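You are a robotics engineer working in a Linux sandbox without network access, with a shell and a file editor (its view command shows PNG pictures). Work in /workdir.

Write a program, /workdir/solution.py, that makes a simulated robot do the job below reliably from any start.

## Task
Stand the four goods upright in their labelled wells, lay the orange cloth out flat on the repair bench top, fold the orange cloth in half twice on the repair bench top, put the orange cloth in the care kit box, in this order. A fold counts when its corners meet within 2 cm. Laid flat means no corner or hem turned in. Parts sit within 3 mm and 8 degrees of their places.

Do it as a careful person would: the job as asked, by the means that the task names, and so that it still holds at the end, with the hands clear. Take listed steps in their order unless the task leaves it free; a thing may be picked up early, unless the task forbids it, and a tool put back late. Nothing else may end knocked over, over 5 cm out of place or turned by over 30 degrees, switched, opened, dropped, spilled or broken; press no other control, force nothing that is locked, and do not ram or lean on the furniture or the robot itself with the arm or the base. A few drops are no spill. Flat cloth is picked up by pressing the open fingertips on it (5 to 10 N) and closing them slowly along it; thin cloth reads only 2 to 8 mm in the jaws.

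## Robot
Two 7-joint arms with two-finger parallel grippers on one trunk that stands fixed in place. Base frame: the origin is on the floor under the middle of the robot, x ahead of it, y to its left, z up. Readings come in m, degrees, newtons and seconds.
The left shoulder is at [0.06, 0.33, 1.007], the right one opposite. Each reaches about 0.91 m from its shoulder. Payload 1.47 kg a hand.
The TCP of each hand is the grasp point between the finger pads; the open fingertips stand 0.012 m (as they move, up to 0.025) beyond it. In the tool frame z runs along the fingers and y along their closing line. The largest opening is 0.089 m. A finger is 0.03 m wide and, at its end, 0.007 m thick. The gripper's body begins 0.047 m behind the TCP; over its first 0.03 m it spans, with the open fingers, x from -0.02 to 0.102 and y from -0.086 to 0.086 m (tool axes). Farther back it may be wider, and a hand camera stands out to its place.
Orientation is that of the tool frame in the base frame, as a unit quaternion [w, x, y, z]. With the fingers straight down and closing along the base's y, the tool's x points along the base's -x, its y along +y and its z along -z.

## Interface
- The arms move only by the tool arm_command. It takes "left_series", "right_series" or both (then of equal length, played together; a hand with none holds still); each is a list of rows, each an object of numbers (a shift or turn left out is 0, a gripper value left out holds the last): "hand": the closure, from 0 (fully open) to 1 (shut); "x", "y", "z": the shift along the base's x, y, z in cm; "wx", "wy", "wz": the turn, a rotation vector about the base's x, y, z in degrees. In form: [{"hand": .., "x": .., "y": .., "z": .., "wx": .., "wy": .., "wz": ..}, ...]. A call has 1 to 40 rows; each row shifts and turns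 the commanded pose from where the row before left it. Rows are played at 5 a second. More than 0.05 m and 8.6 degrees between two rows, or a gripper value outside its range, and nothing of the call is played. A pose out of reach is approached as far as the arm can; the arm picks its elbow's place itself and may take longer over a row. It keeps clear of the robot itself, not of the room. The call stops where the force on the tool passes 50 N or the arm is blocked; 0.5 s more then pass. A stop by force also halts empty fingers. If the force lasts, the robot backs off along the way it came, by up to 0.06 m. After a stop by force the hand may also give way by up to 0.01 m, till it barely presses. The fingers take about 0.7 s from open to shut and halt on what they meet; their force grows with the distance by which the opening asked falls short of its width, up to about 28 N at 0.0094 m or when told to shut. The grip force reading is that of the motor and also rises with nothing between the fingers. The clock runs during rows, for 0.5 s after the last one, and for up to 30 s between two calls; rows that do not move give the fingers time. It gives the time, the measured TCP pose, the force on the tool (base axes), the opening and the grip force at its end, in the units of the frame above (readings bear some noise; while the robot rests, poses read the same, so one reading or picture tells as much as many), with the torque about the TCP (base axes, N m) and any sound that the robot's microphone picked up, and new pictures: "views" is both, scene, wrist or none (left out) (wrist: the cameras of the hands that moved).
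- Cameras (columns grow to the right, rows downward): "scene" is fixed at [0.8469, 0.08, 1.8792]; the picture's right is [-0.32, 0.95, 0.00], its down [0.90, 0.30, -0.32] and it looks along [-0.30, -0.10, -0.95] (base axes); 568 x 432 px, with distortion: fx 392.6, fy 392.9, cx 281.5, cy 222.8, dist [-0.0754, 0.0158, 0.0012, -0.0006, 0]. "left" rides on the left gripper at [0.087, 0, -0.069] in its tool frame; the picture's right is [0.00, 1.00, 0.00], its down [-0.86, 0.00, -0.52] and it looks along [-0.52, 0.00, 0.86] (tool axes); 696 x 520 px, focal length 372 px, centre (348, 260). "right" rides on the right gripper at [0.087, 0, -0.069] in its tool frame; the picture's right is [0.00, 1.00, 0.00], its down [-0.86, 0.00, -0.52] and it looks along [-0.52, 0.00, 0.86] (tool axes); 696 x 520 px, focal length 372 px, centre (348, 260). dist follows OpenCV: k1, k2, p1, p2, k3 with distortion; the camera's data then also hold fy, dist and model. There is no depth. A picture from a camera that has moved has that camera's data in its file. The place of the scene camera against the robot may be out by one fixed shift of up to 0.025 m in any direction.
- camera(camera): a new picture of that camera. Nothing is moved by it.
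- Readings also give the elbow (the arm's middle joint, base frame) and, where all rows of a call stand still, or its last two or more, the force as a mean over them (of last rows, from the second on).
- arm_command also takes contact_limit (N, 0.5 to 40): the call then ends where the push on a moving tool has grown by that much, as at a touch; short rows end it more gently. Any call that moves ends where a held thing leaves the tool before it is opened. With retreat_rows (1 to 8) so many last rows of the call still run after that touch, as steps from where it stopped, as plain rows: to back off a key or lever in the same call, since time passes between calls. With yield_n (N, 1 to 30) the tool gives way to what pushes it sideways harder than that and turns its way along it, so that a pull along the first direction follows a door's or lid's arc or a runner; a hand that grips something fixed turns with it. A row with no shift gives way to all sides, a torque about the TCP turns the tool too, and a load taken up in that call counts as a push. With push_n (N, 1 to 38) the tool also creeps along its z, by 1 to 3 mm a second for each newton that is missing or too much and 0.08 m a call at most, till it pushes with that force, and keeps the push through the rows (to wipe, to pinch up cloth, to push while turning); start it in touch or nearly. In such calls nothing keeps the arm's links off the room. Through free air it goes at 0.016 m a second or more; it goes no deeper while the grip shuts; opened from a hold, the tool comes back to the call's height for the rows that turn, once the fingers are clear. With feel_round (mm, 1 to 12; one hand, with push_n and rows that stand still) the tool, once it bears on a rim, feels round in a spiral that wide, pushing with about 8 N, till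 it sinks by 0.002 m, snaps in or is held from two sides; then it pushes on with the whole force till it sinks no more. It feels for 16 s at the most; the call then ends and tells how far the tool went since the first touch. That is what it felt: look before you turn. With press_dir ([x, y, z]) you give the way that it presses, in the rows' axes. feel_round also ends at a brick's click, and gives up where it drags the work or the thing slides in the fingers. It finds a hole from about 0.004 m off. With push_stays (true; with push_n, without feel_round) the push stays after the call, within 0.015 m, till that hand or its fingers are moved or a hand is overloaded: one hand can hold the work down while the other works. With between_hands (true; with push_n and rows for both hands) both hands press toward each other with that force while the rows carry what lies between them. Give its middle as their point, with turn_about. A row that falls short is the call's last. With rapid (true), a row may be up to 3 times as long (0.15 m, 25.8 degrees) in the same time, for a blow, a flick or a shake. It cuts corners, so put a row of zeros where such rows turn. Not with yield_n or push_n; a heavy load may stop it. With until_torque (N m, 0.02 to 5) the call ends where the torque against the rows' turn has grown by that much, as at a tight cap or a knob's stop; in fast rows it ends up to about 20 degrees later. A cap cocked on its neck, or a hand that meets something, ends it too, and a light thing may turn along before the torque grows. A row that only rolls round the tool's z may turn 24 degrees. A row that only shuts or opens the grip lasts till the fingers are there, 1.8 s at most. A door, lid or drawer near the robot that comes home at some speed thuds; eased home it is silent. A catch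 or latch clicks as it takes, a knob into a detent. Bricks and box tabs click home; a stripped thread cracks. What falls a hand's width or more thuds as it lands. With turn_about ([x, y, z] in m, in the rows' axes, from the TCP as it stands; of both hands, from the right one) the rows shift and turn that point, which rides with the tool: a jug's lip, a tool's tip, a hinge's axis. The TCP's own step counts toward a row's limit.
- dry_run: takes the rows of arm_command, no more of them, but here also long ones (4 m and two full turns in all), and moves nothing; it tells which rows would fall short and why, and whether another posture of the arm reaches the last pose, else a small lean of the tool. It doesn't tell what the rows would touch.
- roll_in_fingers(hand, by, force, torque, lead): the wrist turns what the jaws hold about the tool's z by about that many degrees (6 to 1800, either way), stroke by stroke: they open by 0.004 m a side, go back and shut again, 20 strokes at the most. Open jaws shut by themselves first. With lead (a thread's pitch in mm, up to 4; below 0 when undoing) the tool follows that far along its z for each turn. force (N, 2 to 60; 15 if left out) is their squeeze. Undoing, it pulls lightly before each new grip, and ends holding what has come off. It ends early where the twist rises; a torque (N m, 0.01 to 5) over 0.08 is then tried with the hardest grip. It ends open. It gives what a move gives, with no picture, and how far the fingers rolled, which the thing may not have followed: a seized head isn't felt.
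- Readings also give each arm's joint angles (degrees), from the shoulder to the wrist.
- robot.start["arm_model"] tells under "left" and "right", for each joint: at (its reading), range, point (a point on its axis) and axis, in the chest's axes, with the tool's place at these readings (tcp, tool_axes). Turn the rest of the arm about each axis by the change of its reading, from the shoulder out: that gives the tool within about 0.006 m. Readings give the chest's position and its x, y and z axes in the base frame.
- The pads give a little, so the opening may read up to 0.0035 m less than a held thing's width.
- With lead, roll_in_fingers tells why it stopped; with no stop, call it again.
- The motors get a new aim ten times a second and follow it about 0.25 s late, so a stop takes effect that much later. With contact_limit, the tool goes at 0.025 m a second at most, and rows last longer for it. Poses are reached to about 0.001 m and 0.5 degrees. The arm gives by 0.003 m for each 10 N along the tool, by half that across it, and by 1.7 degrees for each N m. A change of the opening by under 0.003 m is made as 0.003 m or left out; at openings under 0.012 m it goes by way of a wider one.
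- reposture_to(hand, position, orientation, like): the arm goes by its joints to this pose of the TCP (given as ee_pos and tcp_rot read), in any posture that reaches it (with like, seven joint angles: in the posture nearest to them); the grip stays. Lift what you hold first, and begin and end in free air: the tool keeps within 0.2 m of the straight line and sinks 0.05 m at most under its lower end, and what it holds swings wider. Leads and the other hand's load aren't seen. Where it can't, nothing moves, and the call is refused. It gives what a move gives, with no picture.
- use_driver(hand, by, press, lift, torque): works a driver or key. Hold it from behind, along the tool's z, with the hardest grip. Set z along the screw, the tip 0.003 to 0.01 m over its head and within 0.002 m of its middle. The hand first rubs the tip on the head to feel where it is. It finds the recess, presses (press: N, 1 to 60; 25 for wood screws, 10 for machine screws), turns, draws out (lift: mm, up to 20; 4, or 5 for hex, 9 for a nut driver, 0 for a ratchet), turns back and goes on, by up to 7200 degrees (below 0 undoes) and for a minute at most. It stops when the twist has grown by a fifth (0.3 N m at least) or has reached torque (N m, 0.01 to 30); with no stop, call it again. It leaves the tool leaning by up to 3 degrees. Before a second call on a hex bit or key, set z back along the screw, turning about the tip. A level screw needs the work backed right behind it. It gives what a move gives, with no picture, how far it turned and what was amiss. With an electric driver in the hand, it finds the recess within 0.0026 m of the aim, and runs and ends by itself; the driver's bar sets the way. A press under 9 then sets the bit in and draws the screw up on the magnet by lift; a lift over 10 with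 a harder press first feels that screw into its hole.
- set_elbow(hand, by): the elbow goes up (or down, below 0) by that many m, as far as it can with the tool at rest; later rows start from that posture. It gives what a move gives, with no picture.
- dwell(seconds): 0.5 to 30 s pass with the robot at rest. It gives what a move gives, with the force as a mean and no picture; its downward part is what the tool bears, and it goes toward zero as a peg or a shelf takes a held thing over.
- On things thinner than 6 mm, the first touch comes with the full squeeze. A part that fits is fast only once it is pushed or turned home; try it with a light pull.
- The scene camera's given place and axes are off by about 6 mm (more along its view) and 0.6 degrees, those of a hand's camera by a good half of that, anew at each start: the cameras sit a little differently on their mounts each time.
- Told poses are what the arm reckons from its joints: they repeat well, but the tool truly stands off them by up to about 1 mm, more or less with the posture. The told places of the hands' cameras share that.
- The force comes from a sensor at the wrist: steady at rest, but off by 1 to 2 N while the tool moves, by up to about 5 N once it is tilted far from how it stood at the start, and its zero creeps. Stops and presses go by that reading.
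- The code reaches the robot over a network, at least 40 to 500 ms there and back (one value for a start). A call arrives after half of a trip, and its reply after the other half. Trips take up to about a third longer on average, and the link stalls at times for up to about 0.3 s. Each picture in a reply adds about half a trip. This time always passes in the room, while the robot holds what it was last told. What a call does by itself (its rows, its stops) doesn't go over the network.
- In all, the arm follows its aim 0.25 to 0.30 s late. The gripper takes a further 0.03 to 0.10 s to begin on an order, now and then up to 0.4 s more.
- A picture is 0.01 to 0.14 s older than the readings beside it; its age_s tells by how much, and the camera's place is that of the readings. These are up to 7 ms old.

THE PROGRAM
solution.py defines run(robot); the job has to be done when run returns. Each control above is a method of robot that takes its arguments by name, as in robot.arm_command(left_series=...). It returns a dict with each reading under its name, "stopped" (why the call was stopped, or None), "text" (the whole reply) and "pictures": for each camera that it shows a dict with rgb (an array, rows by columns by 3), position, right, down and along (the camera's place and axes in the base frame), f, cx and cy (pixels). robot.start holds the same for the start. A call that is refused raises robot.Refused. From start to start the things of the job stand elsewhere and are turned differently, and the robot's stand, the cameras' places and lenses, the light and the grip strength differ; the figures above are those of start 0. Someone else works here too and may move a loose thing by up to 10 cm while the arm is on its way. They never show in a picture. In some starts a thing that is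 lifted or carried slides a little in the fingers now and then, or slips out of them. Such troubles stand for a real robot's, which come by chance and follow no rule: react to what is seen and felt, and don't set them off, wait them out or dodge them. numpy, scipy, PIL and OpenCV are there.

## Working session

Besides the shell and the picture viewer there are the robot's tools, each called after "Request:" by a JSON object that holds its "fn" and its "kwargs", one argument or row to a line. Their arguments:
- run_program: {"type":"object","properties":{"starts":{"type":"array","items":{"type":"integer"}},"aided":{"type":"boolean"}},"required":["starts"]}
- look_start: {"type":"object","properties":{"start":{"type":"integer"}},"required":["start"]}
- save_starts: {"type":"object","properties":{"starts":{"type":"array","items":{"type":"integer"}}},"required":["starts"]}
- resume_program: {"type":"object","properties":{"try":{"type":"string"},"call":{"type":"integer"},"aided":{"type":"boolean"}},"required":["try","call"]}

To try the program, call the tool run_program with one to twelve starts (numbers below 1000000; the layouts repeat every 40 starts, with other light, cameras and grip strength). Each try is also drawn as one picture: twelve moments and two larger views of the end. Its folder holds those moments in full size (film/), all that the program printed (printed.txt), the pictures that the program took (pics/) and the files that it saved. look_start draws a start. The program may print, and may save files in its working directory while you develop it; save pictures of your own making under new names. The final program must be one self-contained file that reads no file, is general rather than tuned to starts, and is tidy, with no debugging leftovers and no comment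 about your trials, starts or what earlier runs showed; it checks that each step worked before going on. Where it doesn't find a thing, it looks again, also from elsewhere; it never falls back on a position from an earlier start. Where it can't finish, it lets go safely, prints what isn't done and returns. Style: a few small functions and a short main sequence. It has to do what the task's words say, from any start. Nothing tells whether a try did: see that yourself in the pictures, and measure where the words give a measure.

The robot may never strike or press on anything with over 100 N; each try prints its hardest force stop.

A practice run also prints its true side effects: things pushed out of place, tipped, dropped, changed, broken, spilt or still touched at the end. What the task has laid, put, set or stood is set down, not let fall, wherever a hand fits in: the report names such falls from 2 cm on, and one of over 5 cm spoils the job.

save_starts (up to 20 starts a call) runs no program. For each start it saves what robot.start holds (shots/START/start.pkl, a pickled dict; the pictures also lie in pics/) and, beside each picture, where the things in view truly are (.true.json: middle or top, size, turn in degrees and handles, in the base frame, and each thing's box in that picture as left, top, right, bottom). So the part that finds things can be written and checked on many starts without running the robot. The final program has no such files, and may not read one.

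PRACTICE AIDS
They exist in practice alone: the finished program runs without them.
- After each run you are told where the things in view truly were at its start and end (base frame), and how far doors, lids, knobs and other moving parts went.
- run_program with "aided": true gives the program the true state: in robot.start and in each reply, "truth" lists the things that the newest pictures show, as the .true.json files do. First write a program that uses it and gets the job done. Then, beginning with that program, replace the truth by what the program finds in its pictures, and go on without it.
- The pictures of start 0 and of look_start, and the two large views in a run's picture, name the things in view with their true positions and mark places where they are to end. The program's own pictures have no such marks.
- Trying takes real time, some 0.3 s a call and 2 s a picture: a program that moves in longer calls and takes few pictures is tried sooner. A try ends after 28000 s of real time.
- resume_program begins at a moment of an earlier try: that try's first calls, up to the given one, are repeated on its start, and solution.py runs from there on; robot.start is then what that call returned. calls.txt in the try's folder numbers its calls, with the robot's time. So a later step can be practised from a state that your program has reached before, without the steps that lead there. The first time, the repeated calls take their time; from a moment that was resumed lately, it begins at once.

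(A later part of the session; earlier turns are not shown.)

```bash
cd /workdir && cat build.py && cat src/core.py
```

```text
import sys,re
args=sys.argv[1:]
final='--final' in args
files=[a for a in args if not a.startswith('--')]
parts=[open(f).read().strip('\n') for f in files]
if final:
    s='\n\n\n'.join(parts)+'\n'
    s=''.join(l for l in s.splitlines(True) if not l.rstrip().endswith('#D'))
else:
    s='\n\n\n'.join(parts[:1]+[open('dev/dbg.py').read()]+parts[1:])+'\n'
open('solution.py','w').write(s)
compile(s,'solution.py','exec')
from itertools import product

import cv2
import numpy as np
from scipy.ndimage import map_coordinates
from scipy.optimize import least_squares
from scipy.spatial.transform import Rotation as Rot

HANDS = ('left', 'right')
OTHER = {'left': 'right', 'right': 'left'}
SIGN = {'left': 1, 'right': -1}
UP = np.array([0.0, 0.0, 1.0])
FINGERS_DOWN = np.diag([1.0, -1.0, -1.0])
OPEN = 0.089        # largest opening of the jaws
TIP = 0.025         # from the TCP to the ends of the nearly shut fingers
BENCH_Z = 0.76


class Trouble(Exception):
    """A step did not go as planned."""


# ---------------------------------------------------------------- geometry

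def unit(v):
    return np.asarray(v, float) / max(np.linalg.norm(v), 1e-9)


def wrap(degrees, period=360):
    return (degrees + period / 2) % period - period / 2


def bearing(v):
    return float(np.degrees(np.arctan2(v[1], v[0])))


def heading(degrees):
    return np.array([np.cos(np.radians(degrees)), np.sin(np.radians(degrees))])


def above(xy, height):
    return np.array([xy[0], xy[1], BENCH_Z + height])


def turn(rotvec):
    return cv2.Rodrigues(np.radians(np.array(rotvec, float)))[0]


def fingertip(opening):
    """How far the fingertips stand beyond the TCP."""
    return np.sqrt(0.055 ** 2 - (opening / 2 - 0.009) ** 2) - 0.03


def climb(score, start, steps, halvings):
    """Coordinate search for the highest score; returns it with its parameters."""
    best, place = score(start), np.array(start, float)
    for size in 0.5 ** np.arange(halvings + 1):
        before = -np.inf
        while best > before:
            before = best
            for step in size * np.r_[steps, -steps]:
                while (value := score(place + step)) > best:
                    best, place = value, place + step
    return best, place


def attitude(yaw, lean=(0.0, 0.0)):
    """Tool axes: camera on the side `yaw`, fingers swung from straight down toward the level vector `lean`."""
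    return turn([lean[1], -lean[0], 0]) @ turn(UP * yaw) @ FINGERS_DOWN


def yaw_and_lean(axes):
    lean = unit(axes[:2, 2]) * np.degrees(np.arccos(np.clip(-axes[2, 2], -1, 1)))
    return bearing(turn([-lean[1], lean[0], 0]) @ axes[:, 0]), lean


# ---------------------------------------------------------------- pictures

def project(pic, points):
    d = np.asarray(points, float) - pic['position']
    depth = np.maximum(d @ pic['along'], 1e-3)
    x, y = d @ pic['right'] / depth, d @ pic['down'] / depth
    if 'dist' in pic:
        k1, k2, p1, p2, k3 = pic['dist']
        r = x * x + y * y
        s = 1 + r * (k1 + r * (k2 + r * k3))
        x, y = x * s + 2 * p1 * x * y + p2 * (r + 2 * x * x), y * s + p1 * (r + 2 * y * y) + 2 * p2 * x * y
    return np.stack([pic['cx'] + pic['f'] * x, pic['cy'] + pic.get('fy', pic['f']) * y], -1)


def remounted(pic, error):
    """The picture with its camera shifted along its own axes and rolled about its view."""
    axes = np.array([pic['right'], pic['down'], pic['along']]).T
    right, down, _ = (axes @ turn(UP * error[3])).T
    return dict(pic, position=pic['position'] + axes @ error[:3], right=right, down=down)


class Plan:
    """A picture redrawn as a map of a level plane; rows run along x, columns along y."""

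    def __init__(self, pic, low, high, height=0.0, step=0.001):
        self.low, self.step = np.array(low, float), step
        x, y = np.meshgrid(np.arange(low[0], high[0], step), np.arange(low[1], high[1], step), indexing='ij')
        self.uv = project(pic, np.stack([x, y, np.full_like(x, BENCH_Z + height)], -1)).astype(np.float32)
        self.rgb = self.redraw(pic['rgb'])

    def redraw(self, image):
        return cv2.remap(image, self.uv[..., 0], self.uv[..., 1], cv2.INTER_LINEAR)

    def place(self, pixels):
        return self.low + np.asarray(pixels, float)[..., ::-1] * self.step


COLOURS = {  # hue range, least saturation, least value
    'orange': (8, 31, 0.5, 0.2), 'red': (-14, 14, 0.4, 0.15), 'yellow': (43, 66, 0.52, 0.15),
    'green': (100, 170, 0.3, 0.13), 'blue': (196, 226, 0.42, 0.22), 'wood': (30, 52, 0.15, 0.38)}


def balanced(pic):
    """The picture without its colour cast, judged by the dark grey of the bench top."""
    seen = Plan(pic, (0.5, -0.6), (0.85, 0.7), step=0.005).rgb.reshape(-1, 3).astype(float)
    seen = seen[seen.min(1) > 15]
    if len(seen) < 500:
        return pic['rgb']
    grey = seen[seen.max(1) <= np.percentile(seen.max(1), 30)]
    gain = np.clip([1.015, 1, 1.09] / np.median(grey / grey[:, 1:2], 0), 0.88, 1.12)
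    return np.clip(pic['rgb'] * gain, 0, 255).astype(np.uint8)


def colour_mask(rgb, name):
    low, high, saturation, value = COLOURS[name]
    hsv = cv2.cvtColor(cv2.GaussianBlur(rgb.astype(np.float32) / 255, (0, 0), 0.7), cv2.COLOR_RGB2HSV)
    return (((hsv[..., 0] - low) % 360 < high - low) & (hsv[..., 1] > saturation) & (hsv[..., 2] > value)).astype(np.uint8)


def disc(size):
    return cv2.getStructuringElement(cv2.MORPH_ELLIPSE, (size, size))


def outlines(mask):
    found = cv2.findContours(mask, cv2.RETR_EXTERNAL, cv2.CHAIN_APPROX_NONE)[0]
    return [c[:, 0] for c in sorted(found, key=cv2.contourArea, reverse=True)]


def area(polygon):
    return cv2.contourArea(np.asarray(polygon, np.float32))


# ---------------------------------------------------------------- arms

class Rig:
    """The robot with its newest readings, moved by absolute poses."""

    def __init__(self, robot):
        self.robot, self.last = robot, robot.start
        chest = np.array(robot.start['chest position'])
        self.shoulder = {h: chest + robot.start['arm_model'][h]['point'][0] for h in HANDS}
        self.mount = {h: np.zeros(4) for h in HANDS}

    def pose(self, hand):
        w, x, y, z = self.last[hand + '_tcp_rot']
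        return np.array(self.last[hand + '_ee_pos']), Rot.from_quat([x, y, z, w]).as_matrix()

    def tip(self, hand):
        position, axes = self.pose(hand)
        return position + TIP * axes[:, 2]

    def yaw(self, hand):
        return self.unwound(hand, *self.pose(hand))[3]

    def opening(self, hand):
        return self.last[hand + '_opening']

    def force(self, hand):
        return np.array(self.last[hand + '_ft_force'])

    def azimuth(self, hand, point):
        return bearing(np.asarray(point)[:2] - self.shoulder[hand][:2])

    def stretch(self, hand, position, axes):
        """How far the arm is extended in this pose; 1 is straight."""
        wrist = position - 0.247 * axes[:, 2] - self.shoulder[hand]
        along = wrist @ axes[:, 2]
        return np.hypot(along, np.linalg.norm(wrist - along * axes[:, 2]) - 0.076) / 0.649

    def reaching(self, hand, tip, yaw, lean=(0.0, 0.0), limit=0.975):
        """The pose with the fingertips at `tip`, leaning outward no more than the arm's reach demands."""
        outward = heading(self.azimuth(hand, tip))
        for extra in range(62):
            axes = attitude(yaw, np.asarray(lean) + extra * outward)
            position = tip - TIP * axes[:, 2]
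            if self.stretch(hand, position, axes) < limit:
                break
        return position, axes

    def unwound(self, hand, position, axes):
        """A pose as x, y, z, yaw, lean; between two of these the last joint never crosses its stop."""
        yaw, lean = yaw_and_lean(axes)
        ahead = self.azimuth(hand, position - 0.247 * axes[:, 2])
        return np.r_[position, ahead + wrap(yaw - ahead), lean]

    def command(self, series, **options):
        self.last = self.robot.arm_command(**{h + '_series': rows for h, rows in series.items()}, **options)
        trace(self, series, options)  #D
        return self.last['stopped']

    def rows(self, paths, step):
        """Rows that take each hand through its poses, all hands in step, easing in and out."""
        knots = {h: np.array([self.unwound(h, *p) for p in [self.pose(h), *poses]]) for h, poses in paths.items()}
        legs = np.array([np.diff(k, axis=0) for k in knots.values()])
        cost = np.maximum(np.linalg.norm(legs[..., :3], axis=2) / step,
                          np.linalg.norm(legs[..., 3:], axis=2) / 7.0).max(0) + 1e-6
        marks = np.r_[0, np.cumsum(cost)]
        pace = np.r_[0.3, 0.7, np.ones(int(np.ceil(marks[-1] - 2))), 0.7, 0.3] if marks[-1] > 1 else np.ones(2)
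        times = np.r_[0, np.cumsum(pace)] / pace.sum() * marks[-1]
        series = {}
        for hand, k in knots.items():
            way = np.stack([np.interp(times, marks, column) for column in k.T], 1)
            axes = Rot.from_matrix([attitude(w[3], w[4:]) for w in way])
            steps = np.c_[100 * np.diff(way[:, :3], axis=0), (axes[1:] * axes[:-1].inv()).as_rotvec(degrees=True)]
            series[hand] = steps
        parts = np.ceil(np.max([np.linalg.norm(s[:, 3:], axis=1) for s in series.values()], 0) / 8.5 + 1e-9).astype(int)
        return {h: [dict(zip(('x', 'y', 'z', 'wx', 'wy', 'wz'), map(float, row)))
                    for row in np.repeat(s / parts[:, None], parts, 0)] for h, s in series.items()}

    def move(self, paths, step=0.045, opening=None, **options):
        """Takes each hand in `paths` through its list of poses; tells whether a touch that was asked for ended it."""
        series = self.rows(paths, step)
        if opening is not None:
            for rows in series.values():
                rows[0]['hand'] = closure(opening)
        for first in range(0, max(map(len, series.values())), 40):
            stopped = self.command({h: rows[first:first + 40] for h, rows in series.items()}, **options)
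            if stopped and 'as was asked' in stopped:
                return True
            if stopped:
                raise Trouble(stopped)
        return False

    def hover(self, hand, xy, height, yaw, lean=0, **options):
        """Takes the fingertips to a height over a place, leaning toward the camera's side."""
        self.move({hand: [self.reaching(hand, above(xy, height), yaw, lean * heading(yaw))]}, **options)

    def raised(self, hand, pose, height):
        """The pose with its fingertips at least that high."""
        tip = pose[0] + TIP * pose[1][:, 2]
        return self.reaching(hand, above(tip, max(height, tip[2] - BENCH_Z)), *yaw_and_lean(pose[1]))

    def shift(self, hand, by, **options):
        position, axes = self.pose(hand)
        return self.move({hand: [(position + by, axes)]}, **options)

    def park(self, *hands):
        away = [h for h in hands if np.linalg.norm(self.pose(h)[0] - rest_pose(self, h)[0]) > 0.01]
        if away:
            self.move({h: [self.raised(h, self.pose(h), 0.14), rest_pose(self, h)] for h in away})

    def grip(self, hands, opening, rows=3):
        self.command({h: [{'hand': closure(opening)}] + [{}] * (rows - 1) for h in hands})

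    def picture(self, hand):
        pic = dict(self.robot.camera(camera=hand)['pictures'][hand])
        return remounted(dict(pic, rgb=balanced(pic)), self.mount[hand])


def closure(opening):
    return float(np.clip(1 - opening / OPEN, 0, 1))


def rest_pose(rig, hand):
    return rig.shoulder[hand] + [0.35, 0.13 * SIGN[hand], 0.05], attitude(0, (5, 0))


def take_posture(rig):
    """Turns the hand cameras to the far side, where the wrists are in the middle of their range."""
    for hand in HANDS:
        position, axes = rest_pose(rig, hand)
        x, y, z, w = Rot.from_matrix(axes).as_quat()
        rig.last = rig.robot.reposture_to(hand=hand, position=position.tolist(), orientation=[w, x, y, z],
                                          like=[0, -17, 0, 125, 0, 55, 0])
```

```bash
cd /workdir && cat src/see.py
```

```text
# ---------------------------------------------------------------- seeing the box

BOX = np.array([0.139, 0.102])   # half its length and width
RIM = 0.026                     # height of its walls and of the foam with the wells
FLOOR = 0.004


def in_box(box, local):
    """From the axes of a box at (x, y, yaw) to the base's."""
    return box[:2] + np.asarray(local) @ turn(UP * box[2])[:2, :2].T


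def box_edges():
    """Points on the light and on the dark side of the edges round the foam, in the box's axes."""
    edges = [((0.139, -0.09), (0.139, 0.09), (-1, 0)), ((0.136, -0.09), (0.136, 0.09), (1, 0)),
             ((0.0793, -0.09), (0.0793, 0.09), (-1, 0)),
             ((0.083, 0.102), (0.13, 0.102), (0, -1)), ((0.083, -0.102), (0.13, -0.102), (0, 1)),
             ((0.083, 0.099), (0.13, 0.099), (0, 1)), ((0.083, -0.099), (0.13, -0.099), (0, -1))]
    return np.array([[np.linspace(a, b, 24) + side * np.array(way) for a, b, way in edges] for side in (0.001, -0.001)])


def rough_box(pic):
    plan = Plan(pic, (0.3, -0.2), (1.0, 0.8), RIM, 0.003)
    light = np.minimum(plan.rgb.min(2), 170).astype(np.float32)
    grid = np.stack(np.meshgrid(*[0.003 * np.arange(-62, 63)] * 2, indexing='ij'), -1)
    guesses = []
    for yaw in range(-60, 61, 2):
        x, y = np.moveaxis(grid @ turn(UP * yaw)[:2, :2], -1, 0)
        inside = np.minimum(BOX[0] - abs(x), BOX[1] - abs(y))
        pattern = np.float32((inside > 0) & ((x < 0.079) | (inside < 0.005)))
        match = cv2.matchTemplate(light, pattern - cv2.GaussianBlur(pattern, (0, 0), 3), cv2.TM_CCORR)
        _, value, _, corner = cv2.minMaxLoc(match)
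        guesses.append((value, *plan.place(np.add(corner, 62)), yaw))
    return np.array(max(guesses)[1:])


def find_box(pic, guess):
    """The box's (x, y, yaw) if it is within a few mm of the guess, else None."""
    points, grey = box_edges(), cv2.GaussianBlur(pic['rgb'].min(2).astype(np.float32), (0, 0), 1)

    def contrast(box):
        uv = project(pic, np.insert(in_box(box, points), 2, BENCH_Z + RIM, -1))
        light, dark = map_coordinates(grey, [uv[..., 1], uv[..., 0]], order=1, cval=np.nan)
        return np.nan_to_num(light - dark)
    shifts = np.arange(-0.0075, 0.008, 0.0015)
    box = max((guess + d for d in product(shifts, shifts, range(-3, 4))), key=lambda b: contrast(b).mean())
    box = climb(lambda b: contrast(b).mean(), box, np.array([[0.001, 0, 0], [0, 0.001, 0], [0, -0.001, 0.5]]), 3)[1]
    sharp = (contrast(box) > 15).mean(1)
    log('box', box, np.round(sharp, 1))  #D
    return box if min(sharp[:3]) > 0.25 and max(sharp[5:]) > 0.4 else None


def calibrate(rig, hand, pic):
    """Works out how the camera sits on its mount from a picture of the fingertips against a light ground."""
    position, axes = rig.pose(hand)
    tips = position + [axes @ (0.0137, side * (rig.opening(hand) / 2 + 0.0045), fingertip(rig.opening(hand))) for side in (-1, 1)]
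    seen = []
    for u, v in project(pic, tips).astype(int) - 32:
        grey = cv2.resize(pic['rgb'][v:v + 64, u:u + 64].mean(2), None, fx=4, fy=4)
        dark = outlines((grey < np.percentile(grey, [3, 70]).mean()).astype(np.uint8))[0]
        top = dark[:, 1].min()
        seen.append([u - 0.375 + dark[dark[:, 1] == top + 12, 0].mean() / 4, v - 0.3 + top / 4])
    error = least_squares(lambda e: (project(remounted(pic, e), tips) - seen).ravel(), np.zeros(4), x_scale=[1, 1, 1, 500]).x
    log('mount', hand, error)  #D
    if np.abs(error * [1, 1, 1, 0.006]).max() < 0.012:
        rig.mount[hand] = rig.mount[hand] + error


# ---------------------------------------------------------------- seeing the goods

class Good:
    """A stack of bands (top, half thickness, half width, in its colour or not) along its own z, foot at 0."""

    def __init__(self, name, colour, bands, grip, well):
        self.name, self.colour, self.grip, self.well = name, colour, grip, np.array([0.1, well])
        self.length, self.round = bands[-1][0], bands[0][1] == bands[0][2]
        self.half = np.array(next(b[1:3] for b in bands if b[0] > grip))
        self.coloured = [b[3] for b in bands]
        ring = np.clip(heading(np.arange(0, 360, 22.5)).T * (1 if self.round else 1.5), -1, 1)
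        self.rings = np.array([np.concatenate([np.insert(ring * b[1:3], 2, z, 1) for z in (low, b[0])])
                               for low, b in zip([0] + [b[0] for b in bands], bands)])
        self.pose = None    # foot and axes, as last seen

    def middle(self):
        return self.pose[0] + self.pose[1][:, 2] * self.length / 2

    def surface(self):
        return self.pose[0] + np.linspace(*np.split(self.rings[:, ::2], 2, 1), 6).reshape(-1, 3) @ self.pose[1].T


def the_goods():
    return [Good('spray', 'blue', [(0.016, 0.014, 0.014, 0), (0.056, 0.014, 0.014, 1), (0.065, 0.014, 0.014, 0),
                                   (0.08, 0.009, 0.009, 0), (0.096, 0.0085, 0.0085, 1)], 0.05, 0.0775),
            Good('tube', 'green', [(0.026, 0.011, 0.011, 1), (0.062, 0.011, 0.011, 0), (0.082, 0.0115, 0.0115, 1)], 0.056, 0.0339),
            Good('brush', 'red', [(0.064, 0.0063, 0.0063, 1), (0.098, 0.007, 0.007, 0)], 0.05, -0.0038),
            Good('squeegee', 'yellow', [(0.063, 0.0025, 0.026, 1), (0.072, 0.0035, 0.0265, 0)], 0.052, -0.0617)]


def likeness(good, views, pose):
    """How well the coloured bands of the good in this pose cover that colour in the pictures, from 0 to 1."""
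    points, common, either = pose[0] + good.rings @ pose[1].T, 0, 1
    for pic, mask in views:
        drawn, uv = np.zeros_like(mask), (16 * project(pic, points)).astype(np.int32)
        level = (pic['position'] - pose[0]) @ pose[1][:, 2]
        for k in np.argsort(-abs(good.rings[..., 2].mean(1) - level)):
            cv2.fillConvexPoly(drawn, cv2.convexHull(uv[k]), 255 * good.coloured[k], cv2.LINE_AA, 4)
        common, either = common + cv2.sumElems(cv2.min(drawn, mask))[0], either + cv2.sumElems(cv2.max(drawn, mask))[0]
    return common / either


def cut_out(pic, mask, point):
    size = int(0.085 * pic['f'] / max((point - pic['position']) @ pic['along'], 0.1))
    u, v = np.maximum(project(pic, point).astype(int) - size, 0)
    return dict(pic, cx=pic['cx'] - u, cy=pic['cy'] - v), mask[v:v + 2 * size, u:u + 2 * size].copy()


def fit_good(good, views, seed):
    """The best (likeness, pose) near the point `seed`; plain standing or lying is preferred to a slant."""
    sight = np.mean([unit(seed - pic['position']) for pic, _ in views], 0)
    steps = np.diag([0.008, 0.008, 0, 16, 10, 10])
    steps[2, :3] = 0.008 * sight

    def pose(p, pitch):
        axes = turn(UP * p[3]) @ turn([p[5], p[4], 0]) @ turn([0, pitch, 0])
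        return p[:3] - axes[:, 2] * good.length / 2, axes

    def search(start, pitch, free, halvings):
        return (*climb(lambda p: likeness(good, views, pose(p, pitch)) - 0.004 * np.hypot(*p[4:]) - 2 * abs(p[2] - start[2]),
                       start, steps[free], halvings), pitch)
    tries = []
    for pitch, yaw in [(0, y) for y in ([0] if good.round else [0, 60, -60])] + [(90, y) for y in range(0, 360, 60)]:
        height = BENCH_Z + (good.half[0] if pitch else good.length / 2 + 0.002)
        start = seed + sight * (height - seed[2]) / sight[2]
        tries.append(search(np.r_[start, yaw, 0, 0], pitch, [0, 1, 3] if pitch or not good.round else [0, 1], 1))
    tries = [search(p, pitch, [0, 1, 2, 4] + ([3, 5] if not good.round else [3] if pitch else [5]), 4)
             for _, p, pitch in sorted(tries, key=lambda t: -t[0])[:3]]
    value, p, pitch = max(tries, key=lambda t: t[0])
    p[4:] *= np.hypot(*p[4:]) > 6
    return value, pose(p, pitch)


def find_good(good, pics):
    """The good's pose from pictures taken from different sides, or None."""
    masks = [255 * cv2.morphologyEx(colour_mask(p['rgb'], good.colour), cv2.MORPH_CLOSE, disc(5)) for p in pics]
    heights, layers = (0.01, 0.025, 0.04, 0.055, 0.07), []
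    for height in heights:
        plans = [Plan(p, (0.44, -0.7), (0.87, 0.7), height, 0.003) for p in pics]
        shared = np.min([plan.redraw(m) for plan, m in zip(plans, masks)], 0) / 255.0
        layers.append(cv2.GaussianBlur(shared, (0, 0), 3) - cv2.GaussianBlur(shared, (0, 0), 15))
    strength, fits = np.max(layers, 0), [(0.5, None)]
    while strength.max() > 0.1 and len(fits) < 4 and fits[-1][0] < 0.65:
        _, _, _, peak = cv2.minMaxLoc(strength)
        seed = above(plans[0].place(peak), heights[np.argmax([layer[peak[::-1]] for layer in layers])])
        fits.append(fit_good(good, [cut_out(p, m, seed) for p, m in zip(pics, masks)], seed))
        cv2.circle(strength, peak, 18, 0, -1)
    good.score = max([f[0] for f in fits[1:]], default=0)  #D
    return max(fits, key=lambda f: f[0])[1]
```

```bash
cd /workdir && cat src/goods.py && cat dev/dbg.py && cat dev/t5.py
```

```text
# ---------------------------------------------------------------- looking round

class Bench:
    """What is known of the things on the bench."""

    def __init__(self):
        self.goods, self.box = the_goods(), None
        self.clutter = np.zeros((0, 3))     # points on the cloth and on the stand

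    def obstacles(self, good=None):
        walls = np.clip(heading(np.arange(0, 360, 3)).T * 2, -1, 1) * BOX
        return np.concatenate([self.clutter, np.insert(in_box(self.box, walls), 2, BENCH_Z + RIM, 1)]
                              + [g.surface() for g in self.goods if g is not good and g.pose])

    def seat(self, good):
        return above(in_box(self.box, good.well), FLOOR), turn(UP * self.box[2])

    def is_seated(self, good):
        return (good.pose is not None and good.pose[1][2, 2] > 0.99
                and np.linalg.norm((good.pose[0] - self.seat(good)[0]) / [0.008, 0.008, 0.012]) < 1)


def look_for_box(rig, bench):
    for y in (0.28, 0.1, 0.45):
        rig.hover('left', (0.62, y), 0.33, 0, 28, opening=OPEN)
        pic = rig.picture('left')
        box = find_box(pic, rough_box(pic))
        if box is not None:
            bench.box = box
            return
    raise Trouble('the box is not in view')


def check_cameras(rig, bench):
    for hand in HANDS:
        spot = in_box(bench.box, (-0.045, 0))
        yaw = rig.azimuth(hand, spot)
        low = rig.reaching(hand, above(spot - 0.02 * heading(yaw), 0.06), yaw, 31 * heading(yaw))
        rig.move({hand: [rig.raised(hand, low, 0.14), low]}, opening=0.06)
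        calibrate(rig, hand, rig.picture(hand))
        rig.move({hand: [rig.raised(hand, low, 0.14), (rest_pose(rig, hand)[0] + [0, 0.17, 0], attitude(0))]})


def look_for_clutter(rig, bench):
    """Maps the cloth and the stand from above."""
    rig.park('left')
    rig.hover('right', (0.6, bench.box[1] - 0.36), 0.35, 0, 25, opening=OPEN)
    plan = Plan(rig.picture('right'), (0.48, -0.7), (0.83, bench.box[1]), 0.005, 0.006)
    bench.clutter = np.concatenate([
        np.insert(plan.place(np.argwhere(cv2.morphologyEx(colour_mask(plan.rgb, name), cv2.MORPH_OPEN, disc(3)))[:, ::-1]),
                  2, BENCH_Z + height, 1) for name, height in (('orange', 0.06), ('wood', 0.015))])


def look_at(rig, bench, hand, spot, scale=1.0):
    """Two slanting pictures of a spot; notes the goods that they show."""
    rig.park(OTHER[hand])
    far = np.linalg.norm(spot - rig.shoulder[hand][:2]) - 0.15 * scale > 0.4
    pics = []
    for yaw in rig.azimuth(hand, spot) + SIGN[hand] * np.array([-25, 35]):
        rig.hover(hand, spot + scale * (-0.15 if far else 0.07) * heading(yaw), 0.13 * scale, yaw, 45 * far, opening=OPEN)
        pics.append(rig.picture(hand))
    keep(rig, hand, pics)  #D
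    for good in bench.goods:
        expected = good.pose and np.linalg.norm(good.middle()[:2] - spot) < 0.02
        if expected or not bench.is_seated(good):
            pose = find_good(good, pics)
            good.pose = pose or (None if expected else good.pose)
            if pose or expected: log_good(rig, good, hand[0] + ' sees')  #D


def search(rig, bench, good):
    """Looks along the bench till the good is found."""
    for x, dy in [(0.62, -0.55), (0.62, -0.35), (0.62, -0.68), *product((0.72, 0.55), (-0.15, 0.05, -0.35, -0.55, 0.25))]:
        if good.pose:
            return
        spot = np.array([x, bench.box[1] + dy])
        look_at(rig, bench, 'left' if dy > -0.3 else 'right', spot, 1.4)
    if not good.pose:
        raise Trouble(f'the {good.name} is not in view')


# ---------------------------------------------------------------- planning a move of a good

def gripper_parts(opening):
    """Boxes (low corner, high corner) round one half of the gripper: pad, finger, link, body, plug, camera."""
    y, z = opening / 2, fingertip(opening)
    return np.array([[(-0.015, y, z - 0.012), (0.015, y + 0.007, z)], [(-0.015, y, z - 0.05), (0.015, y + 0.014, z - 0.012)],
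                     [(-0.015, y, -0.07), (0.015, y + 0.05, z - 0.055)], [(-0.035, 0, -0.25), (0.035, 0.055, -0.047)],
                     [(-0.057, 0, -0.25), (0, 0.02, -0.078)], [(0.07, 0, -0.25), (0.108, 0.02, -0.063)]])


def ease(rig, hand, pose, opening, obstacles):
    """How well a pose suits the hand, by the room round the gripper and the posture; -inf if it can't be taken."""
    position, axes = pose
    yaw, lean = yaw_and_lean(axes)
    ahead = rig.azimuth(hand, position - 0.247 * axes[:, 2])
    if (np.linalg.norm(lean) > 62 or abs(wrap(yaw - ahead)) > 150 or (position + axes @ [0.108, 0, -0.07])[2] < BENCH_Z + 0.02
            or not all(0.3 < rig.stretch(hand, position + rise * UP, axes) < 0.975 for rise in (0, 0.04))):
        return -np.inf
    local = (obstacles - position) @ axes
    local = local[np.abs(local).max(1) < 0.2, None]
    local[..., 1] = abs(local[..., 1])
    parts = gripper_parts(opening)
    room = np.linalg.norm(local - np.clip(local, parts[:, 0], parts[:, 1]), axis=2).min(initial=0.012)
    return 200 * room - (wrap(yaw - ahead) / 100) ** 2 - (np.linalg.norm(lean - 28 * heading(ahead)) / 50) ** 2 if room > 0.001 else -np.inf


def within(frame, pose):
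    return frame[0] + frame[1] @ pose[0], frame[1] @ pose[1]


def relative(frame, pose):
    return (pose[0] - frame[0]) @ frame[1], frame[1].T @ pose[1]


def grasps(good):
    """The tool's poses and the widths at which the good can be taken where it is, with the closing line level."""
    for spin, lean in product(range(0, 360, 15 if good.round else 90), (0, 15, 25, 35, 45, 60, 75, 90, 105, 120, -30, -45, -90)):
        axes = attitude(spin, lean * heading(spin))
        position, axes = within(good.pose, (good.grip * UP - 0.011 * axes[:, 2], axes))
        width = 2 * good.half[int(spin % 180 == 0)]
        lowest = position[2] + fingertip(width) * axes[2, 2] - 0.015 * abs(axes[2, 0])
        if abs(axes[2, 1]) < 0.2 and (lean >= 0 or good.pose[1][2, 2] < 0.9):
            yield (position + UP * max(0, BENCH_Z + 0.001 - lowest), axes), width


def free_spots(bench, good):
    """Places on the bench between the arms with the most room round them."""
    spots = np.array(list(product(np.arange(0.56, 0.8, 0.025), np.arange(-0.3, bench.box[1] - 0.16, 0.025))))
    room = np.linalg.norm(spots[:, None] - bench.obstacles(good)[:, :2], axis=2).min(1)
    return spots[room > min(0.065, room.max() - 0.01)]


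def goals(rig, bench, good):
    """For each next step that the good may take, best first: its name, the hand and the good's possible poses."""
    foot, axes = bench.seat(good)
    yield 'well', 'left', [(foot, axes @ turn(UP * spin)) for spin in range(0, 360, 5 if good.round else 180)]
    spots = [s for s in free_spots(bench, good) if np.linalg.norm(s - rig.shoulder['left'][:2]) < 0.82]
    spots = spots[::1 + len(spots) // 12]
    standing = [(above(s, 0), turn(UP * (rig.azimuth('left', s) + spin)))
                for s in spots for spin in range(0, 360, 30 if good.round else 180)]
    for hand in ('right', 'left')[:1 + (good.pose[1][2, 2] < 0.9)]:
        yield 'stand', hand, standing
    for hand in ('right', 'left') if good.pose[1][2, 2] < 0.9 else ():
        towards = [(s, turn(UP * (rig.azimuth('left', s) + yaw)) @ turn([0, 90, 0])) for s in spots for yaw in (170, 190)]
        yield 'lay', hand, [(above(s, good.half[0]) - a[:, 2] * good.length / 2, a) for s, a in towards]


def plan_move(rig, bench, good):
    """(step, hand, tool pose to pick, width, good's pose to come), or None."""
    obstacles = bench.obstacles(good)
    for step, hand, poses in goals(rig, bench, good):
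        picks = sorted(((ease(rig, hand, pick, width + 0.016, obstacles), pick, width) for pick, width in grasps(good)),
                       key=lambda p: -p[0])
        moves = []
        for first, pick, width in (p for p in picks if p[0] > -np.inf):
            hold = relative(good.pose, pick)
            second, goal = max(((ease(rig, hand, within(p, hold), width + 0.006, obstacles), p) for p in poses),
                               key=lambda p: p[0], default=(-np.inf, None))
            if second > -np.inf:
                moves.append((first + second, step, hand, pick, width, goal))
            if len(moves) == 8:
                break
        if moves:
            return max(moves, key=lambda m: m[0])[1:]
    return None


# ---------------------------------------------------------------- moving the goods

def lifted(pose, rise):
    return pose[0] + rise * UP, pose[1]


def take(rig, hand, pick, width):
    rig.move({hand: [rig.raised(hand, pick, 0.135)]}, opening=width + 0.016)
    touched = rig.move({hand: [lifted(pick, 0.04), pick]}, contact_limit=6)
    if touched and rig.pose(hand)[0][2] > pick[0][2] + 0.004:
        raise Trouble('the fingers came down on something')
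    rig.grip([hand], 0, 2)
    if abs(rig.opening(hand) + 0.002 - width) > 0.0045 or rig.opening(hand) < 0.001:
        raise Trouble('the fingers hold nothing of the right width')


def carry(rig, hand, pose, obstacles):
    """Takes the held good to a pose, no higher than the things on the way demand."""
    way = np.linspace(rig.tip(hand)[:2], pose[0][:2], 30)
    passed = np.linalg.norm(obstacles[:, None, :2] - way, axis=2).min(1) < 0.08
    height = obstacles[passed, 2].max(initial=BENCH_Z + RIM) - BENCH_Z + 0.075
    rig.move({hand: [lifted(rig.pose(hand), 0.03), rig.raised(hand, rig.pose(hand), height), rig.raised(hand, pose, height), pose]},
             step=0.035)


def release(rig, hand, width):
    rig.grip([hand], width, 2)
    rig.move({hand: [lifted(rig.pose(hand), 0.04), rig.raised(hand, rig.pose(hand), 0.135)]}, step=0.025)


def put_in_well(rig, bench, good, hold, goal):
    obstacles = bench.obstacles(good)
    carry(rig, 'left', lifted(within(goal, hold), 0.04), obstacles)
    log_good(rig, good, 'over well', within(rig.pose('left'), relative(hold, (np.zeros(3), np.eye(3)))))  #D
    box = find_box(rig.picture('left'), bench.box)
    if box is not None:
        bench.box = box
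    seated = within((bench.seat(good)[0], goal[1]), hold)
    rig.move({'left': [lifted(seated, 0.034)]})
    rig.move({'left': [lifted(seated, -0.006)]}, contact_limit=3)
    log_good(rig, good, 'touch', within(rig.pose('left'), relative(hold, (np.zeros(3), np.eye(3)))))  #D
    if rig.pose('left')[0][2] > seated[0][2] + 0.012:
        rig.command({'left': [{}] * 3}, push_n=5, feel_round=4, press_dir=[0, 0, -1])
        log(rig.last['text'])  #D
        log_good(rig, good, 'felt', within(rig.pose('left'), relative(hold, (np.zeros(3), np.eye(3)))))  #D
    return rig.pose('left')[0][2] < seated[0][2] + 0.012


def advance(rig, bench, good):
    """Takes the good one step nearer to its well."""
    search(rig, bench, good)
    move = plan_move(rig, bench, good)
    hand = move[1] if move else 'right' if good.middle()[1] < 0 else 'left'
    look_at(rig, bench, hand, good.middle()[:2])
    move = good.pose and not bench.is_seated(good) and plan_move(rig, bench, good)
    if not move or move[1] != hand:
        log('no move', good.name, move and move[:2])  #D
        return
    step, hand, pick, width, goal = move
    log('MOVE', good.name, step, hand, 'pick', pick[0], *yaw_and_lean(pick[1]), 'to', goal[0], *yaw_and_lean(within(goal, relative(good.pose, pick))[1]))  #D
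    take(rig, hand, pick, width)
    hold = relative(good.pose, pick)
    log_good(rig, good, 'taken', within(rig.pose(hand), relative(hold, (np.zeros(3), np.eye(3)))))  #D
    if step == 'well':
        put_in_well(rig, bench, good, hold, goal)
    else:
        carry(rig, hand, lifted(within(goal, hold), 0.02), bench.obstacles(good))
        rig.shift(hand, -0.03 * UP, contact_limit=2.5)
        log_good(rig, good, 'set', within(rig.pose(hand), relative(hold, (np.zeros(3), np.eye(3)))))  #D
    release(rig, hand, width + (0.006 if step == 'well' else 0.016))
    good.pose = goal
    log_good(rig, good, 'released')  #D
    if step == 'well':
        look_at(rig, bench, hand, good.middle()[:2])


def stand_goods(rig, bench):
    look_for_clutter(rig, bench)
    for good in bench.goods:
        search(rig, bench, good)
    for good in [g for _ in range(2) for g in bench.goods for _ in range(3)]:
        if not bench.is_seated(good):
            try:
                advance(rig, bench, good)
            except Trouble as trouble:
                log('TROUBLE', trouble)  #D
                for hand in HANDS:
                    release(rig, hand, rig.opening(hand) + 0.012)
import time as _time, json as _json
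_T0=_time.time(); _N=[0]; _RIG=[None]
def _fmt(a):
    if isinstance(a,(np.ndarray,list,tuple)):
        try: return str(np.round(np.array(a,float),4).tolist())
        except Exception: return str(a)
    if isinstance(a,(float,np.floating)): return '%.4f'%a
    return str(a)
def log(*a):
    t=_RIG[0].last.get('time_s',0) if _RIG[0] else 0
    with open('log.txt','a') as f: f.write('[c%d t%.0f r%.0f] '%(_N[0],t,_time.time()-_T0)+' '.join(_fmt(x) for x in a)+'\n')
def truth(rig,name):
    for t in rig.last.get('truth') or []:
        if name in t['name']: return t
    return {}
def trace(rig,series,options):
    r=rig.last; _RIG[0]=rig
    with open('trace.txt','a') as f:
        f.write('c%d t%.1f n%d %s '%(_N[0],r['time_s'],max(map(len,series.values())),options)+' '.join('%s %s o%s F%s q%s'%(h[0],r[h+'_ee_pos'],r[h+'_opening'],r[h+'_ft_force'],[int(v) for v in r[h+'_joint angles']]) for h in series)+' '+str(truth(rig,'cloth').get('own_corners',''))+'\n')
    if r['stopped']: log('STOP',r['stopped'][:100])
    for k in r:
        if 'reach' in k or 'sound' in k or 'short' in k or 'heard' in k: log('NOTE',k,r[k])
class Counted:
    def __init__(s,r):
        s._r=r; s.start=dict(r.start); s.Refused=r.Refused; note_truth(r.start)
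        if 'arm_model' not in s.start:
            import pickle; s.start['arm_model']=pickle.load(open('/workdir/shots/0/start.pkl','rb'))['arm_model']
    def __getattr__(s,k):
        f=getattr(s._r,k)
        def g(**kw):
            _N[0]+=1
            r=f(**kw); note_truth(r)
            return r
        return g
def snap(tag,plan,marks=(),lines=(),rig=None):
    o=np.ascontiguousarray(plan.rgb.copy())
    px=lambda q:tuple(int(round(v)) for v in ((np.array(q[:2])-plan.low)/plan.step)[::-1])
    for l in lines: cv2.polylines(o,[np.array([px(q) for q in l])],False,(255,255,255),1)
    for q in marks: cv2.drawMarker(o,px(q),(0,255,0),cv2.MARKER_CROSS,10,1)
    if rig is not None:
        c=truth(rig,'cloth')
        for k,q in enumerate(c.get('own_corners',[])):
            cv2.circle(o,px(q),3,(0,255,255),1);cv2.putText(o,str(k),px(q),0,0.5,(0,255,255))
        if c: log(tag,'true',c['own_corners'],'open',c['lies_open'],'top',c['top_z'])
    cv2.imwrite('o_%03d_%s.png'%(_N[0],tag),o[...,::-1])
import pickle as _pickle
_TR={}
def note_truth(r):
    for t in r.get('truth') or []:
        if 'centre' in t: _TR[t['name']]=dict(t,call=_N[0])
def tr(name):
    return next((t for n,t in _TR.items() if name in n),None)
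def keep(rig,hand,pics):
    if _TR: _pickle.dump(dict(pics=pics,truth=dict(_TR),hand=hand),open('look_%03d.pkl'%_N[0],'wb'))
def log_good(rig,good,tag,pose=None):
    pose=pose or good.pose; t=tr(good.name); s='%s %s %.2f'%(tag,good.name,getattr(good,'score',0))
    mm=lambda v:str([round(float(1000*x),1) for x in v])
    if pose is not None:
        mid=pose[0]+pose[1][:,2]*good.length/2
        s+=' tilt %d'%np.degrees(np.arccos(min(1,pose[1][2,2])))
        s+=(' err '+mm(mid-t['centre'])) if t else ' at '+mm(mid)
        if t and not good.round: s+=' yawerr %.1f'%wrap(bearing(pose[1][:,1])-t['yaw'],180)
    if t:
        s+=' true %s tilt %d%s'%(t['centre'],t['tilt'],'' if t['call']==_N[0] else ' OLD')
        b=tr('care kit')
        if b and tag in('over well','touch','felt','released'):
            d=np.array(t['centre'])-above(in_box(np.r_[b['centre'][:2],b['yaw']+90],good.well),FLOOR+good.length/2)
            if abs(d[:2]).max()<0.03: s+=' WELL '+mm(d)
    if 'sees' not in tag: s+=' o %.4f %.4f F %s'%(rig.opening('left'),rig.opening('right'),rig.force('left'))
    log(s)
def run(robot):
    rig, bench = Rig(Counted(robot)), Bench()
    try:
        take_posture(rig)
        look_for_box(rig, bench)
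        check_cameras(rig, bench)
        look_for_box(rig, bench)
        stand_goods(rig, bench)
        rig.park(*HANDS)
    except Exception as e:
        import traceback; log(traceback.format_exc()[-700:])
```

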